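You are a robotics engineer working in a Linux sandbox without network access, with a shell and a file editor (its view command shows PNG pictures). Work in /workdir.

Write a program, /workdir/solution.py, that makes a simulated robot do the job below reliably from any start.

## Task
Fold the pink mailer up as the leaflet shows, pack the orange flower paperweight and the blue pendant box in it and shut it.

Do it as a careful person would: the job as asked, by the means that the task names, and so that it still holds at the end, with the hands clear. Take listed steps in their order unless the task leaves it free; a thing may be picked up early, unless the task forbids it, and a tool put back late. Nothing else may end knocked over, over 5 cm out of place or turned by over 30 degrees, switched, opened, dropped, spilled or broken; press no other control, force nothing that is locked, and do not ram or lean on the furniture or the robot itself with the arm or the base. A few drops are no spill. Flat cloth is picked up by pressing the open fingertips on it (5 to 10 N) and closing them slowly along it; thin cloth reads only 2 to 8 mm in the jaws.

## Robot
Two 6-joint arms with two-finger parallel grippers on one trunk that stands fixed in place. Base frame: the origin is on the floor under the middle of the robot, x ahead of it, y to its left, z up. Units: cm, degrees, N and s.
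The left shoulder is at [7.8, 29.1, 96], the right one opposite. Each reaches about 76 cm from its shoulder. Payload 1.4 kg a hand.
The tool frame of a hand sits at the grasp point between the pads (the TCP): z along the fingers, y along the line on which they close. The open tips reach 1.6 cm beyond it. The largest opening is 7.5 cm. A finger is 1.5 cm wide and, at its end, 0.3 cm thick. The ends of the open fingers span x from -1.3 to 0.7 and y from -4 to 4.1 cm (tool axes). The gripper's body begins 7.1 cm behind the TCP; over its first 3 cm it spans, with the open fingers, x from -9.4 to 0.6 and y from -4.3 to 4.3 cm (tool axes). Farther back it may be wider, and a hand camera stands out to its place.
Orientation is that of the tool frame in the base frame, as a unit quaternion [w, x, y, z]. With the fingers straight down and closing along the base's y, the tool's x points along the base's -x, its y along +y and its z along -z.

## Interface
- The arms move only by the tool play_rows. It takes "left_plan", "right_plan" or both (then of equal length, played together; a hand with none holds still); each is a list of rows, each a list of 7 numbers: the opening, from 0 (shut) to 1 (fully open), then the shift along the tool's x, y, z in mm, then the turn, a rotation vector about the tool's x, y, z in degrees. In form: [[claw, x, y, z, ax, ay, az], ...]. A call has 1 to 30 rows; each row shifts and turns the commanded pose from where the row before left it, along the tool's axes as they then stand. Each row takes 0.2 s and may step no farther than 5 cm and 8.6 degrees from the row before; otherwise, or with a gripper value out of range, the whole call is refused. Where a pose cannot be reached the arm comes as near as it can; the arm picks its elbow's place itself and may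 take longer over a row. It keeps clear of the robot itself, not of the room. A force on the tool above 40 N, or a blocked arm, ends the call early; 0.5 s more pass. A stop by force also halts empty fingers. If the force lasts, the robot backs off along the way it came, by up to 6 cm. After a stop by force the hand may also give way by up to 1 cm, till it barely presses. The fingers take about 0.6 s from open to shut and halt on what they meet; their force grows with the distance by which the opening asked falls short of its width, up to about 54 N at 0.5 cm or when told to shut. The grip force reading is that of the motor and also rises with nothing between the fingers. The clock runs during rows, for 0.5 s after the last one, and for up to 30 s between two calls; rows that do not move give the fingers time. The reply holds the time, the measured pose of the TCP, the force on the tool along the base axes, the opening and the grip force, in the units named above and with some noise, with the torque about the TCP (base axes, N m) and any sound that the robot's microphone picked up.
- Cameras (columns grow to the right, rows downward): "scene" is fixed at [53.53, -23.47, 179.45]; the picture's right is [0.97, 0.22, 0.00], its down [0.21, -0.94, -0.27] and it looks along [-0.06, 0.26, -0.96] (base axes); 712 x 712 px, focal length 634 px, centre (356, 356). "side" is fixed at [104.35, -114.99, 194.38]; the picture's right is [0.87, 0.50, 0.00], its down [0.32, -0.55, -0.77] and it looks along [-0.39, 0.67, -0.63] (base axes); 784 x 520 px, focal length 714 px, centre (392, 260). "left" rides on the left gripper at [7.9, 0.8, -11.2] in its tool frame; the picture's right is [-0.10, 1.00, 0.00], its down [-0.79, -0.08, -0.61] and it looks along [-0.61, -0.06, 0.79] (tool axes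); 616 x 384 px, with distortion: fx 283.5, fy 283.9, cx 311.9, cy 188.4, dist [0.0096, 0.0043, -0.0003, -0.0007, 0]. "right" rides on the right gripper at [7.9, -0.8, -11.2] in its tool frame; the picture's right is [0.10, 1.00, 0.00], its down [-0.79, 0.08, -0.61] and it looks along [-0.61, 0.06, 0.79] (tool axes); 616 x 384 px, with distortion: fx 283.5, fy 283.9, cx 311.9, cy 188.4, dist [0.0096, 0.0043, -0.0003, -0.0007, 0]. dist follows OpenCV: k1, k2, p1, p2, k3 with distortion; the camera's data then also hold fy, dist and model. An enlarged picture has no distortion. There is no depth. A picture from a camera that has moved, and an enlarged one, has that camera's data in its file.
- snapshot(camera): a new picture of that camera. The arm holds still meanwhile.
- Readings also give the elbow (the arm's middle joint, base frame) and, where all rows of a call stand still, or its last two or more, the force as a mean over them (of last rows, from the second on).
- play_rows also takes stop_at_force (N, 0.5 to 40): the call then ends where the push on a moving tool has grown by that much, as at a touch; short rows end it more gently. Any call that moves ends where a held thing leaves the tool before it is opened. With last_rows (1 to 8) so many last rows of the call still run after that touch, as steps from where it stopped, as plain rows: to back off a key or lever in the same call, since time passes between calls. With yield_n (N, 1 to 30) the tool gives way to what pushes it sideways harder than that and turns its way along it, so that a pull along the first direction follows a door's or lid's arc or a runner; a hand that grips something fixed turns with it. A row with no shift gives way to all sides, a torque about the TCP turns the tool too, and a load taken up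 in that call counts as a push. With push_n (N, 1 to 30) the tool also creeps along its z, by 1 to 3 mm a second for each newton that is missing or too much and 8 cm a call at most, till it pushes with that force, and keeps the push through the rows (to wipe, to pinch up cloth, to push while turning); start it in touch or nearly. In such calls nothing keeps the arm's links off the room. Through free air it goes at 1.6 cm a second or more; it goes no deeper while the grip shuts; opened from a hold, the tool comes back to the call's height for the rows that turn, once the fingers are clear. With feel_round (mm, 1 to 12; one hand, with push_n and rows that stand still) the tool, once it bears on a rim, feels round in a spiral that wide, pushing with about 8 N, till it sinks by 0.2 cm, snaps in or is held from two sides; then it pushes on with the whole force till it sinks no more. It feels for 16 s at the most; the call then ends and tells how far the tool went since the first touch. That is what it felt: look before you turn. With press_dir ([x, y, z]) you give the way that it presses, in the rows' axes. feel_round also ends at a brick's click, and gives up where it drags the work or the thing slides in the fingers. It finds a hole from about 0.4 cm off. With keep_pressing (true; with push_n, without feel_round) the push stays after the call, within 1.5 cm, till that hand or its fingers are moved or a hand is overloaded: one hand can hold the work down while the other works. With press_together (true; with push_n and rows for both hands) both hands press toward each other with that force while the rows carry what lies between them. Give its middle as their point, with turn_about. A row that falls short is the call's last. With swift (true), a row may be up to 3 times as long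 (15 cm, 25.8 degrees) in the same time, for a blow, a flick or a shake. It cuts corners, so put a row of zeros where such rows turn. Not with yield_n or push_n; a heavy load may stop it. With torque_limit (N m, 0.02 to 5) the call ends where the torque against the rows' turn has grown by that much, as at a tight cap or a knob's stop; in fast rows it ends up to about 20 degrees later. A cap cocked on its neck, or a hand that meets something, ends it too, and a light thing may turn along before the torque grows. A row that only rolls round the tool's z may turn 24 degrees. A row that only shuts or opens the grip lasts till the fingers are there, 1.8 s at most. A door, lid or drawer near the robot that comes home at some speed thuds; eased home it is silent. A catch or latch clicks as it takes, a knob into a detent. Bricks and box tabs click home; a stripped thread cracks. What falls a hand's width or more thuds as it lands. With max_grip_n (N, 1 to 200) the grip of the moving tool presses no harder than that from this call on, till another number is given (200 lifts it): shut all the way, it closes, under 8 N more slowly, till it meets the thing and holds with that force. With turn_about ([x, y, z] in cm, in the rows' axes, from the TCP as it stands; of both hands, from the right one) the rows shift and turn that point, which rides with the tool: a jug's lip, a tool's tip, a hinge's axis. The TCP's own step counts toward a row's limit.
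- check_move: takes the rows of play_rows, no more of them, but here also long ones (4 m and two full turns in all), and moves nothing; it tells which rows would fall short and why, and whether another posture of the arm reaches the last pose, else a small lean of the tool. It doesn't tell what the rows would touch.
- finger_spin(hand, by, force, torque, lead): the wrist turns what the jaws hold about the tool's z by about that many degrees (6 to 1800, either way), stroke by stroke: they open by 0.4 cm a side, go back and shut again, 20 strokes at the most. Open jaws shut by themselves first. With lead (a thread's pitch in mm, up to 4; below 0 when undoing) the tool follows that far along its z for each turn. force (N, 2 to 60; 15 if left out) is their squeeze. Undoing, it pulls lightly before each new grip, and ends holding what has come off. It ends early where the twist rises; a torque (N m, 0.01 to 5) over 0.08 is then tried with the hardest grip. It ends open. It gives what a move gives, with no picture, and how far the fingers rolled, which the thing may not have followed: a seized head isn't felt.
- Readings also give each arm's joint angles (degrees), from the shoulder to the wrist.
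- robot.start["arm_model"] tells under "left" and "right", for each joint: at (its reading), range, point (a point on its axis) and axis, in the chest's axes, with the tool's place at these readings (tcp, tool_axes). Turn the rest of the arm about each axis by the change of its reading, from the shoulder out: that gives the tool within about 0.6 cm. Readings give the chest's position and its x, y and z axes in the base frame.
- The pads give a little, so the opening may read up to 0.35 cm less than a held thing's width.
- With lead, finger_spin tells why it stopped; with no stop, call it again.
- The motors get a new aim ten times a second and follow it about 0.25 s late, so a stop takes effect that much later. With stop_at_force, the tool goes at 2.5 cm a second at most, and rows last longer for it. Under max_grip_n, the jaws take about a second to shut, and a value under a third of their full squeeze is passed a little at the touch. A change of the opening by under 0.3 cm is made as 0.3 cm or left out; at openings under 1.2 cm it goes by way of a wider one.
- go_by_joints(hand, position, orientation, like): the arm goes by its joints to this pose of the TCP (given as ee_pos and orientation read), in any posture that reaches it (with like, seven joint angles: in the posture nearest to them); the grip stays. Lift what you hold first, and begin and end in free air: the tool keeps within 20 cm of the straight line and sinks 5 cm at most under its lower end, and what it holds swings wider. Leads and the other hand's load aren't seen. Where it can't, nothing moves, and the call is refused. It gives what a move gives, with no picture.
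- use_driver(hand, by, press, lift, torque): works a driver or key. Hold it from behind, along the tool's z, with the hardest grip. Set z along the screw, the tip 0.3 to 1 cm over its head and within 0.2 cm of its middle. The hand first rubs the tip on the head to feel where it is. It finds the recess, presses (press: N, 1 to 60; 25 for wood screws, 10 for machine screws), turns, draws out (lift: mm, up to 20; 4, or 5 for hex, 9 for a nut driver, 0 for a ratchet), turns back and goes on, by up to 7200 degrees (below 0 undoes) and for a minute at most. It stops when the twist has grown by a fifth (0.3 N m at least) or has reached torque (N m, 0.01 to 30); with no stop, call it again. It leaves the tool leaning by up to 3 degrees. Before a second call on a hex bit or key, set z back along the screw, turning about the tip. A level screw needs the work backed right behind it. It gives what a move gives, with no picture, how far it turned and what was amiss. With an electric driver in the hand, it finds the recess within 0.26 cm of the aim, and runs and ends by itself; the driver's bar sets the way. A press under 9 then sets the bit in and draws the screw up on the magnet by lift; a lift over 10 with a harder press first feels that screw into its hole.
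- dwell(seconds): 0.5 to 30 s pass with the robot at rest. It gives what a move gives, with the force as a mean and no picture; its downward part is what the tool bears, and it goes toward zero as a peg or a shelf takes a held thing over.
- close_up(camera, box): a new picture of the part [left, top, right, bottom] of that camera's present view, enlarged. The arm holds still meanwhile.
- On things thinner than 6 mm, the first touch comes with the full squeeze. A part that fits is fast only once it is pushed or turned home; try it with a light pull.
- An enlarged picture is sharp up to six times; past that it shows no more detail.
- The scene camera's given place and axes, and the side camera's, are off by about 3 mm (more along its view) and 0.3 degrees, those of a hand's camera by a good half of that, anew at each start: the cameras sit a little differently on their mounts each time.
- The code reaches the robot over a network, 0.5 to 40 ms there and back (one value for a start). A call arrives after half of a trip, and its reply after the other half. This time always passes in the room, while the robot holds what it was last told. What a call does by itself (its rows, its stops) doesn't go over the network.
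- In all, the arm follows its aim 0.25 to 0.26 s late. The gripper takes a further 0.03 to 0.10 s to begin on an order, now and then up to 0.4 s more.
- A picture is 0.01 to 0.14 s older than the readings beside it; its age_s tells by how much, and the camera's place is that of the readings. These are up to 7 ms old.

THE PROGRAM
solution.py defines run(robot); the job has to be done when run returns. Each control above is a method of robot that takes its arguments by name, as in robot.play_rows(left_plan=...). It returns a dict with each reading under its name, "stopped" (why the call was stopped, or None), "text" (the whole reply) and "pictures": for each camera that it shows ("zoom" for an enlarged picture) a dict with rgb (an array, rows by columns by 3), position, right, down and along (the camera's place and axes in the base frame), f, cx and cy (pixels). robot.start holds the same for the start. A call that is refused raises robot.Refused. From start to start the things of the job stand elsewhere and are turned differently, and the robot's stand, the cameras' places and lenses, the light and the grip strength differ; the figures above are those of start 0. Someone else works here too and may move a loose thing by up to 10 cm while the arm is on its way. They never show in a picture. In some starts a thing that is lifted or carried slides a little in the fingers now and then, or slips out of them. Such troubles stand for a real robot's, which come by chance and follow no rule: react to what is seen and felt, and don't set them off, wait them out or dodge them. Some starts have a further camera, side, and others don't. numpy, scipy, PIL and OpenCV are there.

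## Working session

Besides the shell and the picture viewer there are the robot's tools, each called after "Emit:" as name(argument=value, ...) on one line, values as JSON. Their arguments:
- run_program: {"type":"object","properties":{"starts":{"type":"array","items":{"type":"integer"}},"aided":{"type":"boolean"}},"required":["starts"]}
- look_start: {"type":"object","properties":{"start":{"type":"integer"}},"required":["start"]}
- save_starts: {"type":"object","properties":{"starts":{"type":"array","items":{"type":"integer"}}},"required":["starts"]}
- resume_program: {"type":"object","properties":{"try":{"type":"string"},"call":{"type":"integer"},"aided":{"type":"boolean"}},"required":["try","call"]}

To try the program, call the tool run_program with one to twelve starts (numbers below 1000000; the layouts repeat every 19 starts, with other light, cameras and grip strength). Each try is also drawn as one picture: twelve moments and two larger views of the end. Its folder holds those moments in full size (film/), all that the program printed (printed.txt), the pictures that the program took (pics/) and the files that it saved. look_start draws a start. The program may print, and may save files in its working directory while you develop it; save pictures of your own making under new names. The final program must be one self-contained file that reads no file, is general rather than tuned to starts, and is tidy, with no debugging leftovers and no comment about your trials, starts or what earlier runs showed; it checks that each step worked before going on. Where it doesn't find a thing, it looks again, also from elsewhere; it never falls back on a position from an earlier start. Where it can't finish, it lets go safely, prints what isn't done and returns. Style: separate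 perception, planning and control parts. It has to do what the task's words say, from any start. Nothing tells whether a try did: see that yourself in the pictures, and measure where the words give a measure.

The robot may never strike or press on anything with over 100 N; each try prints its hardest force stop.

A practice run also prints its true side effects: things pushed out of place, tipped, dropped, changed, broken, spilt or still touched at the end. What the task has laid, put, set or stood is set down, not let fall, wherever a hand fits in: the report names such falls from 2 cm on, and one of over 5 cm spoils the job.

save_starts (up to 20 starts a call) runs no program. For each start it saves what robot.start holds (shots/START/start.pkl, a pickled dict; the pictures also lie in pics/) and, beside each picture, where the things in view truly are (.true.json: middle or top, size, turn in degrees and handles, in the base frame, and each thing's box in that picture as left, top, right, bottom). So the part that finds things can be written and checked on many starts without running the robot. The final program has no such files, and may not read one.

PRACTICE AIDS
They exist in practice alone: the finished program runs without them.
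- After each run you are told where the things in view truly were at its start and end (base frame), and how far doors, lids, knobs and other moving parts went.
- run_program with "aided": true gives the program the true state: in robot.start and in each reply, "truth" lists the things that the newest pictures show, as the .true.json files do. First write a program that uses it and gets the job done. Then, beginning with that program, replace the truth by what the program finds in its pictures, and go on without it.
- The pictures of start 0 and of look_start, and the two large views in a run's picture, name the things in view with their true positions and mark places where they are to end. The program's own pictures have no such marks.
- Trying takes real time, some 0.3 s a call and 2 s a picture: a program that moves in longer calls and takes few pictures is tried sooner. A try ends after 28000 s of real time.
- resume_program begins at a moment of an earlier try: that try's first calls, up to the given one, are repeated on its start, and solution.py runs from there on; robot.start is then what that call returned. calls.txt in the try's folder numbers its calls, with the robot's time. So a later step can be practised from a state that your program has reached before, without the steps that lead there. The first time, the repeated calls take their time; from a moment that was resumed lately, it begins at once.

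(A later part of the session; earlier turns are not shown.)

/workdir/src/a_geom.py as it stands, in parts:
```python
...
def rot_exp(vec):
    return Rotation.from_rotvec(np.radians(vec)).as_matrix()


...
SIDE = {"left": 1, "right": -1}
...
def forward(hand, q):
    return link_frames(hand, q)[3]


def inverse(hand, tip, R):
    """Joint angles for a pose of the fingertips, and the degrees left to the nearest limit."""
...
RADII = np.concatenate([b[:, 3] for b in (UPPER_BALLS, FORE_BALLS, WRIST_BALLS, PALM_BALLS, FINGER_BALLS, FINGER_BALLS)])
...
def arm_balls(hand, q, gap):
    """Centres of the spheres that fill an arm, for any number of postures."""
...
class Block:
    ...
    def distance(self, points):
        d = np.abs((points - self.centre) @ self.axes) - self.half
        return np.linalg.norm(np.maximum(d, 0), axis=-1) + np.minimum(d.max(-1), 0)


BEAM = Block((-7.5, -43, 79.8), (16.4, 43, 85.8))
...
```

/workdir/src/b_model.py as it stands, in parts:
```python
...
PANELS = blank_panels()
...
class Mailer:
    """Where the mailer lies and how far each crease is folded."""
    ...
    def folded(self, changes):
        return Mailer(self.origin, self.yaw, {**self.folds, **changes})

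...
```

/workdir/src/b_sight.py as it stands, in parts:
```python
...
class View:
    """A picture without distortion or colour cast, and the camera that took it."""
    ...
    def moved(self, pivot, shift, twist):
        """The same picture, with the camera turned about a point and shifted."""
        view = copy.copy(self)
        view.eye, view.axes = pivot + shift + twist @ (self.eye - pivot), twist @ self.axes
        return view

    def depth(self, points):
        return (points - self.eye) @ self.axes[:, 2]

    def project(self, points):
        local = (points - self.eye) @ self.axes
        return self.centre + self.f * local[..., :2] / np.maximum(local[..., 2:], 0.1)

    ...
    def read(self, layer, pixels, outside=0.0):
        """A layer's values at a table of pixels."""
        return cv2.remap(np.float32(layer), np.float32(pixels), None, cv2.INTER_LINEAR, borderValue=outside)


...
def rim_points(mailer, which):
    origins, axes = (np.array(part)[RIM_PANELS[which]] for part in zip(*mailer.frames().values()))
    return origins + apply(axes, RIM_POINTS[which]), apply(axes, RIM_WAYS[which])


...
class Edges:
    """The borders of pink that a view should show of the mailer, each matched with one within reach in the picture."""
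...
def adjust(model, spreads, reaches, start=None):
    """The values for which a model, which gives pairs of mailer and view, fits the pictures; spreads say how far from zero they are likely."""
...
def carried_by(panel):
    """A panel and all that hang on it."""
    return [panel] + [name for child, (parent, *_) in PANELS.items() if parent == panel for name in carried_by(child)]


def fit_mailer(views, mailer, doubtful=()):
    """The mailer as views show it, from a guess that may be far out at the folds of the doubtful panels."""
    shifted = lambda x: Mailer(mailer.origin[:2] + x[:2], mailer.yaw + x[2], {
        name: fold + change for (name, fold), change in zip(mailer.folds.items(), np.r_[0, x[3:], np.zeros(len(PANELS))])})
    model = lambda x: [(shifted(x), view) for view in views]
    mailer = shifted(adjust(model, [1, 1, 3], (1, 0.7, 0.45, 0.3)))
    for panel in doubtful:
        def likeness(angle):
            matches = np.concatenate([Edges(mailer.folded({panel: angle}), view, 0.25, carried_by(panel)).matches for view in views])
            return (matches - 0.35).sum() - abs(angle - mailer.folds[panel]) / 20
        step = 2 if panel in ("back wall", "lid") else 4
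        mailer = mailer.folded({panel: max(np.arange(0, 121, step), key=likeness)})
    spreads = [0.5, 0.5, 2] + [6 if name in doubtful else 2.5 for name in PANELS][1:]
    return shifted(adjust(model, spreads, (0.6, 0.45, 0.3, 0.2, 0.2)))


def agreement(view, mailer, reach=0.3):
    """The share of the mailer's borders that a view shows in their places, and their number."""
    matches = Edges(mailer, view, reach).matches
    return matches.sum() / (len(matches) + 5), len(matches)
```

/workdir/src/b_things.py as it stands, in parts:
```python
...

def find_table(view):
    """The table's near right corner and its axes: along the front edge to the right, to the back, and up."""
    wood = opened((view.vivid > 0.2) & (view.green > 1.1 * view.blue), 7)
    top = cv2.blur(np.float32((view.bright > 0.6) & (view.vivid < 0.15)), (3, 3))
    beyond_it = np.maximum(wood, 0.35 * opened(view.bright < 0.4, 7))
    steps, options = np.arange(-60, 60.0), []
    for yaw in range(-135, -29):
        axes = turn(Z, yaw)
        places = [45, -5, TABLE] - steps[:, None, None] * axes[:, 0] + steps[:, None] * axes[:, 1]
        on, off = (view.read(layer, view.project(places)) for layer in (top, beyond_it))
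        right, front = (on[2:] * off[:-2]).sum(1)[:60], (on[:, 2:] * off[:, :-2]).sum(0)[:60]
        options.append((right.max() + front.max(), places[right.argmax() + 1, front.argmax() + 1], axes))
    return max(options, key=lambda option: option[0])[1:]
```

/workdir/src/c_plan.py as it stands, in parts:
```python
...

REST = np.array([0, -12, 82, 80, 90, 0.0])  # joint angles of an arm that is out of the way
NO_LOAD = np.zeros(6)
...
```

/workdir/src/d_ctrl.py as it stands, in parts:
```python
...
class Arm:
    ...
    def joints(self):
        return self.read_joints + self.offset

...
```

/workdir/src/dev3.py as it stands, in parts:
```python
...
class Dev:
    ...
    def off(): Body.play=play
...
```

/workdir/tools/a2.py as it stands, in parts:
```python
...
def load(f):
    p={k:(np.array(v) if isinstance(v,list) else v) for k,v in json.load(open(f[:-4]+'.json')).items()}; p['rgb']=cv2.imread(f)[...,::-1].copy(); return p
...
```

View /workdir/pics/m.png

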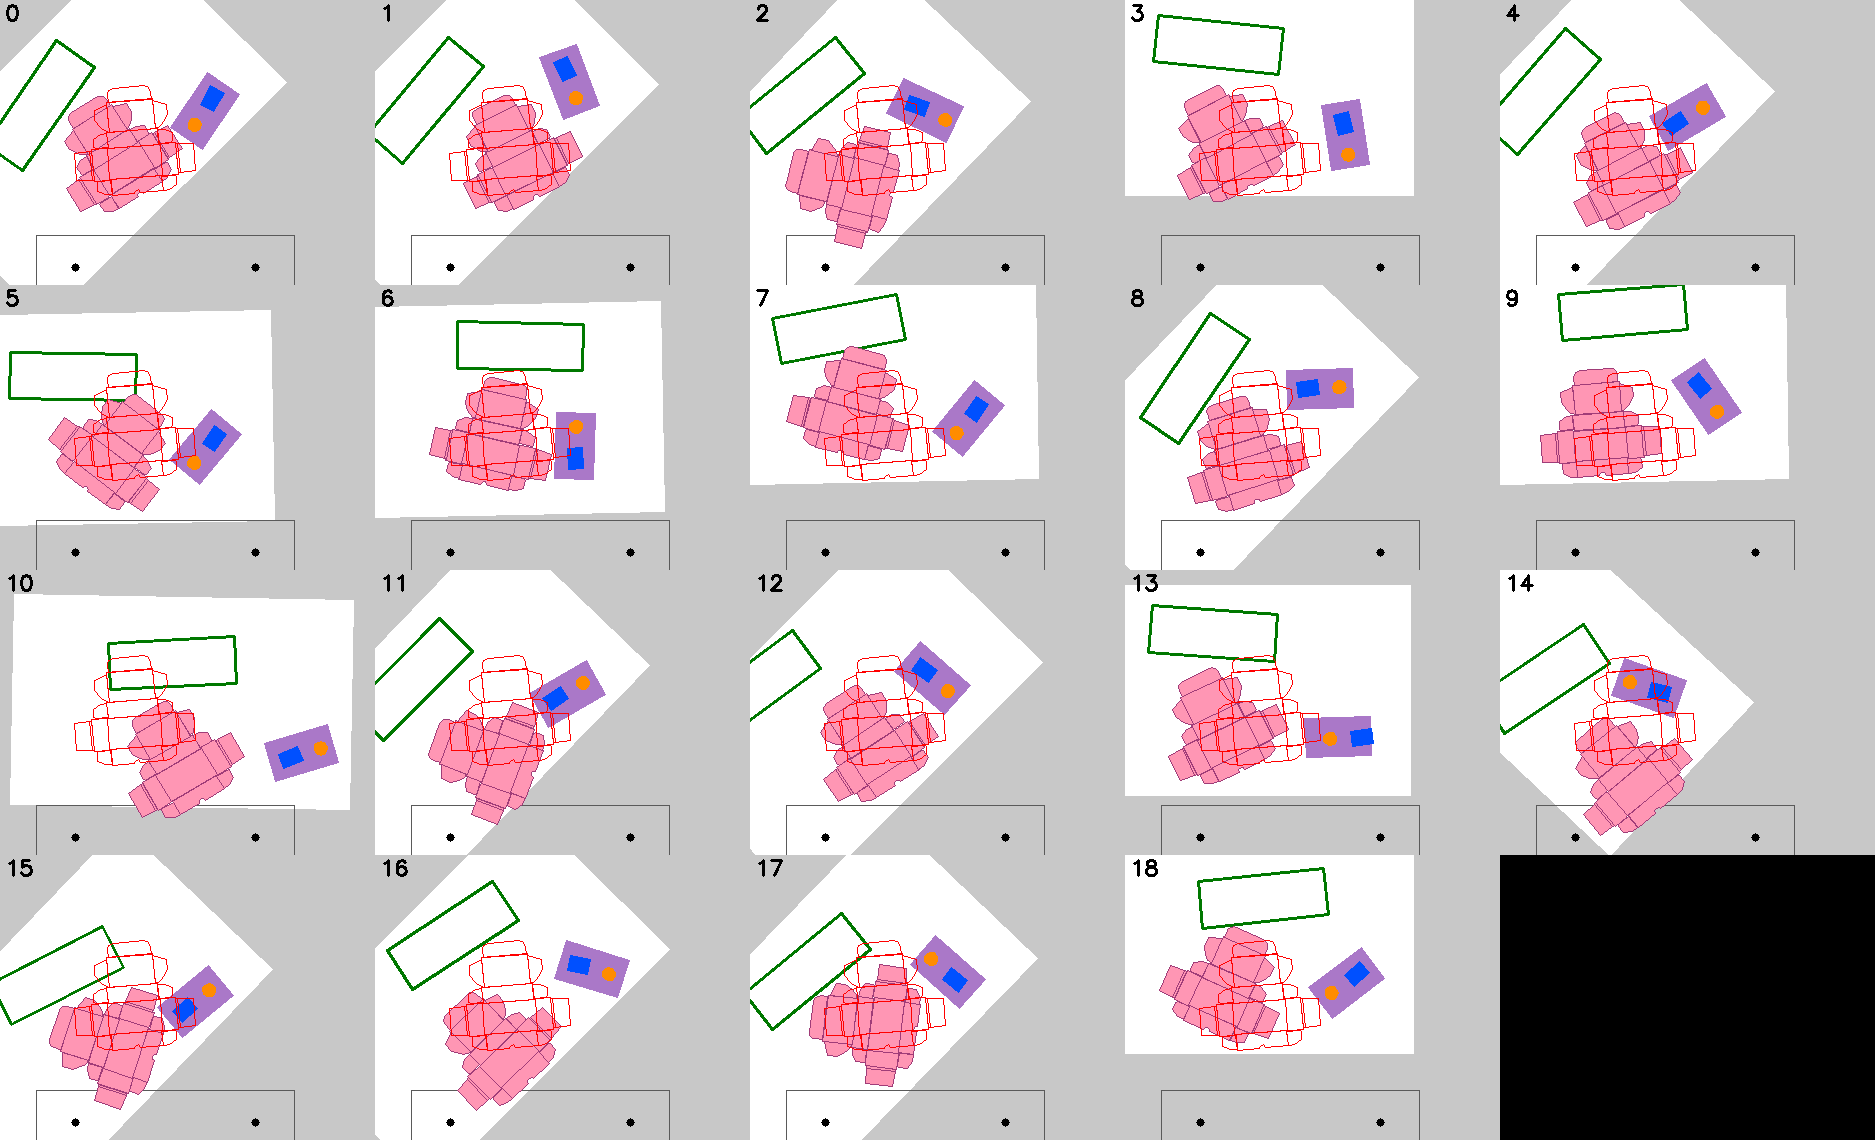

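```bash
cd /workdir; python3 - <<'E'
import json
d=json.load(open('shots/9/pics/000_scene.true.json'))
for t in (d if isinstance(d,list) else d['things'])[:30]:
    if 'now' not in t: print(t)
E
sed -n 60,74p src/extra1.py; grep -n "calib" src/e*.py | head; cat src/e44.py; ls runs | tail -3; cat runs/080_start9/calls.txt | tail -5; python3 -c "
import pickle;d=pickle.load(open('/workdir/shots/9/start.pkl','rb'));print(d.keys());print({k:(v if k!='rgb' else 0) for k,v in d['pictures']['left'].items()})"
```

```text
{'name': 'pink mailer', 'centre': [41.8, 21.4, 74.1], 'size': [17.6, 10.3, 0.3], 'yaw': -86.0, 'tilt': 0, 'foot_top_z': [74.0, 74.3], 'box': [309, 230, 417, 354]}
{'name': 'orange flower paperweight', 'centre': [52.8, -17.4, 76.2], 'size': [4.4, 4.4, 2.2], 'yaw': -56.0, 'tilt': 0, 'foot_top_z': [75.1, 77.3], 'box': [284, 534, 316, 567]}
{'name': 'pink mailer inside', 'top': [42.2, 21.4, 74.3], 'size': [13.2, 7.6], 'yaw': -86.0}
{'name': 'blue pendant box', 'centre': [61.5, -11.5, 76.1], 'size': [5.0, 7.0, 2.0], 'yaw': -51.0, 'tilt': 0, 'foot_top_z': [75.1, 77.1], 'box': [347, 521, 403, 567]}
        x+=dx
    return x,ok.sum(),np.median(np.abs(r-J@dx)),proj(moved(p,x,c),P)
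def aim(az,tilt,roll=0):
    """fingers lean: point towards azimuth az by tilt from straight down; roll 0: camera on the near side."""
    return rot(2,az)@rot(1,-tilt)@DOWN@rot(2,roll)
def azim(h,p): return np.degrees(np.arctan2(p[1]-30*SIDE[h],p[0]-6))
def calib(b,h,poses):
    A=[];y=[]
    for p,R in poses:
        b.go(h,[(p,R),(None,None),(None,None)]); c=b.snap(h); p,R=b.raw(h); tip=p+R@TIP
        x,n,e,_=fit_flat(c,b.Mp,b.MR,tip); q=ik(h,p,R)[0]; J=fk(h,q,True)[2]; J[:3]+=np.cross(J[3:].T,R@TIP).T*np.pi/180
        W=np.array([1,1,1,.2,.2,.2]); A.append(J*W[:,None]); y.append(x*W); print(h,x,n,e,np.linalg.solve(J,x))
    A=np.vstack(A);y=np.concatenate(y); b.dq[h]=np.linalg.solve(A.T@A+1e-4*np.eye(6),A.T@y); print(b.dq[h],np.abs(y-A@b.dq[h]).max())
    b.want[h]=fk(h,ik(h,*b.want[h])[0]+b.dq[h])
def lean(b,az,tilt,x):
src/e4.py:4:    calib(b,'left',[(b.M(u,v,z),aim(azim('left',b.M(u,v,0)),t,r)) for u,v,z,t,r in [(-8,-5,8,0,0),(-5,3,8,15,-50),(-2,0,8,10,40)]])
src/e4.py:7:    calib(b,'right',[(b.M(u,v,z),aim(azim('right',b.M(u,v,0)),t,r)) for u,v,z,t,r in [(8,-5,8,10,0),(5,3,8,25,-50),(2,0,8,30,40)]])
src/e9.py:4:    b.rest(j.scene,'right'); j.calib('left'); j.look('start')
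src/e9.py:6:    j.calib('right'); b.rest(j.scene,'right'); j.look('cal'); mark(j,'cal')
src/extra1.py:66:def calib(b,h,poses):
def run(robot):
    j=begin(robot); b=j.body
    p=j.plan(plan_shut); b.travel(j.scene,p.hand,p.poses[0]); b.trim(p.hand); b.travel=b.trim=lambda *a,**k:0
    off=trace(j,'side',(0,1,6),12,(LID,TUCK,FRONT),1); b.shut_lid(j.scene,p); off(); del b.travel,b.trim; print(b.heard); j.end('SH',{TUCK:90,LID:90})
078_start9
079_start9
080_start9
531 1022.5 s dwell
532 1024.4 s play_rows
533 1024.4 s close_up
534 1027.2 s play_rows
535 1027.2 s close_up
dict_keys(['stopped', 'text', 'time_s', 'left_ee_pos', 'left_orientation', 'left_ft_force', 'left_moment', 'left_finger_gap', 'left_gripper_force', 'left_joint angles', 'left_elbow', 'right_ee_pos', 'right_orientation', 'right_ft_force', 'right_moment', 'right_finger_gap', 'right_gripper_force', 'right_joint angles', 'right_elbow', 'chest position', 'chest axes', 'pictures', 'arm_model'])
{'position': array([ 24.99,  22.67, 110.36]), 'right': array([0.1023, 0.9947, 0.0086]), 'down': array([ 0.7817, -0.0857,  0.6177]), 'along': array([ 0.6152, -0.0565, -0.7864]), 'f': 283.5, 'cx': 311.9, 'cy': 188.4, 'fy': 283.9, 'dist': array([ 0.0096,  0.0043, -0.0003, -0.0007,  0.    ]), 'model': 'radial', 'age_s': 0.021, 'rgb': 0}
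```

```bash
cd /workdir; ls -t tools | head -12; grep -l layouts.pkl tools/*.py /tmp/*.py 2>/dev/null; grep -n "search_mailer" tools/*.py /tmp/*.py | head -5; timeout 100 python3 - <<'E'
import sys; sys.path.insert(0,'/workdir/tools')
from lib import *
L=pickle.load(open('/workdir/pics/layouts.pkl','rb'))
for s in range(19):
    d=pickle.load(open(f'shots/{s}/start.pkl','rb')); o,yaw,(bf,by),lf,(c,ax),items=L[s]
    la=lf['axes']; p=d['pictures']['scene']
    print(s,d['chest position'],'leaflet yaw %.0f table %.0f'%(np.degrees(np.arctan2(la[1,0],la[0,0])),np.degrees(np.arctan2(ax[1,0],ax[0,0]))),c,p['position'],p['rgb'].shape,p['f'],d['left_ee_pos'],d['right_ee_pos'])
for q in ([0,-12,82,80,90,0],[-5,-12,104,84,90,-70]): print(forward('left',np.array(q,float)))
E
cat /tmp/maps.log
```

```text
lay.py
maps.py
lib.py
why.py
off.py
b3.py
b2.py
b1.py
a4.py
a3.py
a2.py
a1.py
tools/lay.py
/tmp/t.py
0 [-0.0, -0.01, 96.0] leaflet yaw -35 table -45 [ 67.63 -40.36  74.  ] [ 53.53 -23.47 179.45] (712, 712, 3) 633.9 [29.31, 15.78, 100.67] [27.32, -44.83, 99.61]
1 [-0.0, -0.01, 95.99] leaflet yaw -40 table -45 [ 66.92 -39.65  74.  ] [ 38.67 -44.25 213.96] (712, 712, 3) 978.1 [31.52, 10.36, 95.23] [32.19, -52.36, 95.32]
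2 [0.0, -0.01, 96.01] leaflet yaw -51 table -44 [ 61.15 -38.66  74.  ] [ 26.   -35.86 212.74] (712, 712, 3) 978.1 [34.67, 19.17, 95.17] [28.99, -42.5, 99.89]
3 [-0.01, -0.0, 96.0] leaflet yaw -96 table -90 [ 30. -41.  74.] [ 11.86  -7.57 185.75] (712, 712, 3) 623.1 [37.96, 20.37, 95.18] [34.11, -50.27, 95.25]
4 [-0.0, 0.0, 95.98] leaflet yaw -41 table -44 [ 64.64 -36.48  74.  ] [ 32.66 -24.53 171.58] (712, 712, 3) 675.8 [33.42, 21.28, 95.07] [31.31, -10.85, 95.22]
5 [-0.01, 0.0, 96.02] leaflet yaw -91 table -89 [ 16.55 -36.5   74.  ] [ 35.89  18.35 187.5 ] (712, 712, 3) 566.6 [34.14, 19.69, 95.16] [36.74, -47.06, 95.56]
6 [-0.0, -0.0, 95.99] leaflet yaw -91 table -89 [ 19.63 -41.45  74.  ] [ 55.37 -15.2  178.49] (712, 712, 3) 751.8 [32.39, 22.79, 97.02] [28.11, -43.83, 100.34]
7 [0.0, 0.01, 96.0] leaflet yaw -79 table -89 [ 30.63 -41.26  74.  ] [ 31.43 -17.31 185.52] (712, 712, 3) 724.1 [23.98, 48.68, 99.48] [28.2, -43.49, 97.52]
8 [0.01, -0.01, 96.0] leaflet yaw -34 table -44 [ 64.05 -42.86  74.  ] [ 46.95 -17.47 179.82] (712, 712, 3) 678.9 [34.65, 18.91, 95.14] [27.77, -44.67, 95.09]
9 [-0.01, -0.0, 96.01] leaflet yaw -85 table -89 [ 30.63 -41.26  74.  ] [ 60.4  -14.56 182.5 ] (712, 712, 3) 740.2 [33.01, 21.89, 99.19] [28.35, -43.34, 94.94]
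10 [0.01, 0.01, 96.0] leaflet yaw -87 table -91 [ 15.01 -61.49  74.  ] [  8.76 -39.99 175.14] (712, 712, 3) 656.7 [27.25, 0.08, 95.37] [15.72, -53.54, 101.54]
11 [-0.01, 0.01, 95.99] leaflet yaw -45 table -44 [ 63.23 -36.51  74.  ] [ 49.23 -30.22 181.53] (712, 712, 3) 751.2 [33.58, 21.09, 95.12] [34.08, -50.06, 95.22]
12 [-0.02, -0.01, 95.99] leaflet yaw 126 table -45 [ 64.09 -42.48  74.  ] [ 32.98 -23.59 172.51] (712, 712, 3) 676.8 [35.69, 16.68, 95.21] [30.62, -13.35, 95.16]
13 [-0.01, -0.0, 96.0] leaflet yaw -94 table -90 [ 20. -40.  74.] [ 20.05  33.25 175.84] (712, 712, 3) 549.1 [30.19, 13.88, 99.78] [25.97, -7.55, 99.37]
14 [0.0, 0.02, 95.98] leaflet yaw -56 table -133 [-0.38 18.18 74.  ] [ 93.37  -8.47 149.26] (712, 712, 3) 735.1 [33.81, 20.23, 97.49] [32.44, -7.14, 95.31]
15 [0.01, -0.0, 96.01] leaflet yaw -63 table -44 [ 56.85 -35.91  74.  ] [ 32.36 -26.99 179.14] (712, 712, 3) 978.1 [35.34, 17.56, 95.2] [27.66, -43.94, 101.05]
16 [0.02, -0.02, 95.99] leaflet yaw -57 table -45 [ 63.38 -43.18  74.  ] [ 42.05 -62.73 159.22] (712, 712, 3) 779.6 [35.12, 18.54, 95.29] [25.86, -46.76, 98.62]
17 [-0.03, 0.0, 95.99] leaflet yaw -51 table -44 [ 60.48 -40.8   74.  ] [ 40.54 -52.75 211.34] (712, 712, 3) 978.1 [29.92, 15.22, 98.67] [33.97, -50.68, 95.27]
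18 [-0.01, 0.02, 96.0] leaflet yaw -84 table -90 [ 29. -41.  74.] [ 32.28 -11.7  184.34] (712, 712, 3) 807.9 [38.05, 27.86, 95.18] [35.27, -48.11, 95.18]
(array([ 32.57,  30.  , 111.49]), array([[-0.87,  0.  ,  0.5 ],
       [ 0.  ,  1.  ,  0.  ],
       [-0.5 ,  0.  , -0.87]]))
(array([ 27.09,  35.9 , 101.29]), array([[-0.42,  0.9 ,  0.07],
       [ 0.91,  0.42,  0.01],
       [-0.02,  0.07, -1.  ]]))
liftF 0.05
liftLE 0.05
K52 0.76
```

```bash
cd /workdir; cat /tmp/t.py; cat > /tmp/t2.py <<'E'
import sys; sys.path.insert(0,'/workdir/tools')
from lib import *
# watch posture: how well the hand camera frames typical mailer places, and what the arm hides from the scene camera
L=pickle.load(open('/workdir/pics/layouts.pkl','rb'))
C=np.array([8,.8,-12.8]); A=np.array([[-.1,1,0],[-.79,-.08,-.61],[-.61,-.06,.79]]).T
for q in ([-5,-12,104,84,90,-70],[-5,-12,100,84,90,-60],[0,-10,98,88,90,-65],[0,-5,95,90,90,-70]):
    tip,R=forward('left',np.array(q,float)); eye=tip+R@C; ax=R@A
    print(q,tip,'cam',eye,'look',ax[:,2],'beam',(BEAM.distance(arm_balls('left',np.array(q,float),7.5))-RADII)[2:].min())
    for P in ((42,10,76),(42,-10,76),(42,30,74),(62,10,80),(42,10,94),(30,10,74),(25,-15,74)):
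        l=(np.array(P)-eye)@ax; print('  ',P,(283*l[:2]/l[2]+[312,188]).round(),round(l[2]),end='')
    print()
E
timeout 60 python3 /tmp/t2.py
```

```text
import sys; sys.path.insert(0,'/workdir/tools')
from lib import *
L=pickle.load(open('/workdir/pics/layouts.pkl','rb'))
for s in range(19):
    v=View(pic(f'/workdir/shots/{s}/pics/000_scene.png')); c,A=find_table(v); print(s,c[:2],round(np.degrees(np.arctan2(A[1,0],A[0,0]))),'mailer',((L[s][0]-c)@A)[:2],'board',((L[s][2][0]-c)@A)[:2],'leaf',((L[s][3]['centre']-L[s][3]['axes']@(L[s][3]['half']*[0,1,1])-c)@A)[:2])
    L[s]=L[s][:4]+((c,A),L[s][5])
    if s==10: print((v.on_level([(552,670),(5.4,178),(172,0)],TABLE)-c)@A)
pickle.dump(L,open('/workdir/pics/layouts.pkl','wb'))
[-5, -12, 104, 84, 90, -70] [ 27.09  35.9  101.29] cam [ 23.55  43.41 113.92] look [ 0.26 -0.57 -0.78] beam 16.81833431628274
   (42, 10, 76) [332. 218.] 53   (42, -10, 76) [300. 278.] 65   (42, 30, 74) [379. 118.] 43   (62, 10, 80) [429. 252.] 55   (42, 10, 94) [348. 309.] 39   (30, 10, 74) [270. 198.] 52   (25, -15, 74) [222. 273.] 65
[-5, -12, 100, 84, 90, -60] [ 27.82  35.65 102.99] cam [ 22.14  42.51 115.21] look [ 0.41 -0.52 -0.75] beam 18.609451396516256
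   (42, 10, 76) [293. 205.] 54   (42, -10, 76) [253. 263.] 65   (42, 30, 74) [348. 113.] 45   (62, 10, 80) [379. 244.] 60   (42, 10, 94) [302. 291.] 41   (30, 10, 74) [232. 179.] 51   (25, -15, 74) [171. 254.] 62
[0, -10, 98, 88, 90, -65] [ 27.67  33.9  103.16] cam [ 24.12  41.49 115.74] look [ 0.26 -0.58 -0.77] beam 18.760787267770134
   (42, 10, 76) [332. 202.] 54   (42, -10, 76) [300. 264.] 65   (42, 30, 74) [379.  99.] 44   (62, 10, 80) [429. 236.] 56   (42, 10, 94) [348. 287.] 40   (30, 10, 74) [270. 181.] 52   (25, -15, 74) [222. 259.] 65
[0, -5, 95, 90, 90, -70] [ 28.73  34.04 102.67] cam [ 26.74  41.83 115.47] look [ 0.15 -0.59 -0.79] beam 18.9498207971007
   (42, 10, 76) [350. 206.] 52   (42, -10, 76) [321. 271.] 64   (42, 30, 74) [392.  99.] 42   (62, 10, 80) [455. 241.] 52   (42, 10, 94) [364. 295.] 38   (30, 10, 74) [286. 187.] 52   (25, -15, 74) [245. 265.] 66
```

```bash
cd /workdir
python3 - <<'E'
import re
p='/workdir/src/b_sight.py'; s=open(p).read()
a=s.index('def fit_mailer'); b=s.index('def agreement')
s=s[:a]+'''def nudged(mailer, x):
    """A mailer with its place, its turn and, as far as they are given, its folds changed."""
    changes = np.r_[0, x[3:], np.zeros(len(PANELS))]
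    return Mailer(mailer.origin[:2] + x[:2], mailer.yaw + x[2], {name: fold + change for (name, fold), change in zip(mailer.folds.items(), changes)})


def panned(view, twist):
    return view.moved(view.eye, 0, rot_exp(twist))


def fit_place(view, mailer):
    return nudged(mailer, adjust(lambda x: [(nudged(mailer, x), view)], [1, 1, 3], (1.2, 0.7, 0.45, 0.3)))


def fit_mailer(above, others, mailer, doubtful=()):
    """The mailer as views show it, from a guess that may be far out at the folds of the doubtful panels."""
    mailer = fit_place(above, mailer)
    others = [panned(view, adjust(lambda x: [(mailer, panned(view, x))], [0.5] * 3, (0.8, 0.5, 0.3))) for view in others]
    for panel in doubtful:
        def likeness(angle):
            matches = np.concatenate([Edges(mailer.folded({panel: angle}), view, 0.25, carried_by(panel)).matches for view in (above, *others)])
            return (matches - 0.35).sum() - abs(angle - mailer.folds[panel]) / 20
        step = 2 if panel in ("back wall", "lid") else 4
        mailer = mailer.folded({panel: max(np.arange(0, 121, step), key=likeness)})
    spreads = [0.5, 0.5, 2] + [6 if name in doubtful else 2.5 for name in PANELS][1:]

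    def model(x):
        state, twists = nudged(mailer, x[:len(spreads)]), x[len(spreads):].reshape(-1, 3)
        return [(state, above)] + [(state, panned(view, twist)) for view, twist in zip(others, twists)]

    return model(adjust(model, spreads + [0.3] * 3 * len(others), (0.6, 0.45, 0.3, 0.2, 0.2)))[0][0]


'''+s[b:]
open(p,'w').write(s)
p='/workdir/src/b_things.py'; s=open(p).read()
s=s.replace('''def find_table(view):
    """The table's near right corner and its axes: along the front edge to the right, to the back, and up."""''','''def find_table(view, leaflet):
    """The table's near right corner and its axes: along the front edge to the right, to the back, and up."""
    facing = round(np.degrees(np.arctan2(leaflet.axes[1, 0], leaflet.axes[0, 0])))''').replace("for yaw in range(-135, -29):","for yaw in range(facing - 25, facing + 26):")
open(p,'w').write(s)
p='/workdir/src/c_plan.py'; s=open(p).read()
s=s.replace("REST = np.array([0, -12, 82, 80, 90, 0.0])  # joint angles of an arm that is out of the way","REST = np.array([-5, -12, 104, 84, 90, -70.0])  # an arm that is out of the way, with its camera on the work")
open(p,'w').write(s)
E
cat > src/b_eyes.py <<'E'


# ============================================================================ perception: the cameras


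class Eyes:
    """Takes pictures, and knows by how much the cameras' given places are off."""

    def __init__(self, robot, arms):
        self.robot, self.arms = robot, arms
        self.lenses = {camera: View(robot.start["pictures"][camera]) for camera in ("scene", *SIDE)}
        self.errors = {camera: np.zeros(6) for camera in self.lenses}
        self.mounts = {}
        for hand, arm in arms.items():
            view, (tip, R) = self.lenses[hand], arm.read_pose
            self.mounts[hand] = (view.eye - tip) @ R, R.T @ view.axes

    def corrected(self, camera, view, error, offset=None):
        """A view from where its camera truly is; a hand's camera also shares the offsets of the arm's joints."""
        view = copy.copy(view)
        if camera in SIDE:
            place, axes = self.mounts[camera]
            R = view.axes @ axes.T
            offset = self.arms[camera].offset if offset is None else offset
            tip, R = forward(camera, inverse(camera, view.eye - R @ place, R)[0] + offset)
            view.eye, view.axes = tip + R @ place, R @ axes
        view.eye, view.axes = view.eye + view.axes @ error[:3], view.axes @ rot_exp(error[3:])
        return view

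    def as_given(self, camera, around=None, half=0.0):
        """A camera's whole view, or the enlarged part that reaches so far round a point."""
        if around is not None:
            lens = copy.copy(self.lenses[camera])
            if camera in SIDE:
                (tip, R), (place, axes) = self.arms[camera].pose, self.mounts[camera]
                lens.eye, lens.axes = tip + R @ place, R @ axes
            middle, reach = lens.project(around), half * lens.f / lens.depth(around)
            box = np.clip([middle - reach, middle + reach], 0, lens.size)
            if (box[1] - box[0]).min() > 40:
                return View(self.robot.close_up(camera=camera, box=[int(edge) for edge in box.ravel()])["pictures"]["zoom"])
        return View(self.robot.snapshot(camera=camera)["pictures"][camera])

    def view(self, camera, around=None, half=0.0):
        return self.corrected(camera, self.as_given(camera, around, half), self.errors[camera])

    def view_of(self, mailer, camera="scene"):
        points = rim_points(mailer, slice(None))[0]
        middle = (points.min(0) + points.max(0)) / 2
        return self.view(camera, middle, np.linalg.norm(points - middle, axis=1).max() + 2)

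    def in_place(self, mailer):
        """Whether the mailer still lies where it is taken to be."""
        view = self.view_of(mailer)
        seen = fit_place(view, mailer)
        share, count = agreement(view, seen)
        return count < 40 or share > 0.4 and np.linalg.norm(seen.origin - mailer.origin) < 0.45 and abs(seen.yaw - mailer.yaw) < 2

    def calibrate(self, mailer, shots):
        """Finds the cameras' errors and the joints' offsets for which pictures, as given, all show the same mailer."""
        def parts(x):
            scene, left, right, left_joints, right_joints = x[3:].reshape(5, 6)
            return {"scene": scene, "left": left, "right": right}, {"scene": None, "left": left_joints, "right": right_joints}

        def model(x):
            state, (errors, offsets) = nudged(mailer, x[:3]), parts(x)
            return [(state, self.corrected(camera, view, errors[camera], offsets[camera])) for camera, view in shots]

        spreads = [1, 1, 1] + [0.3, 0.3, 0.5, 0.3, 0.3, 0.3] + [0.15] * 12 + [1, 1, 1, 2.5, 2.5, 2.5] * 2
        x = adjust(model, spreads, (4, 4, 3, 2, 1.4, 1, 0.7, 0.5, 0.4, 0.3, 0.3))
        self.errors, offsets = parts(x)
        return {hand: offsets[hand] for hand in SIDE}, [agreement(view, state, 0.5)[0] for state, view in model(x)]
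E
cat /tmp/maps.log; ls pics/map_*
```

```text
liftF 0.05
liftLE 0.05
K52 0.76
pics/map_K52.npy
pics/map_liftF.npy
pics/map_liftLE.npy
```

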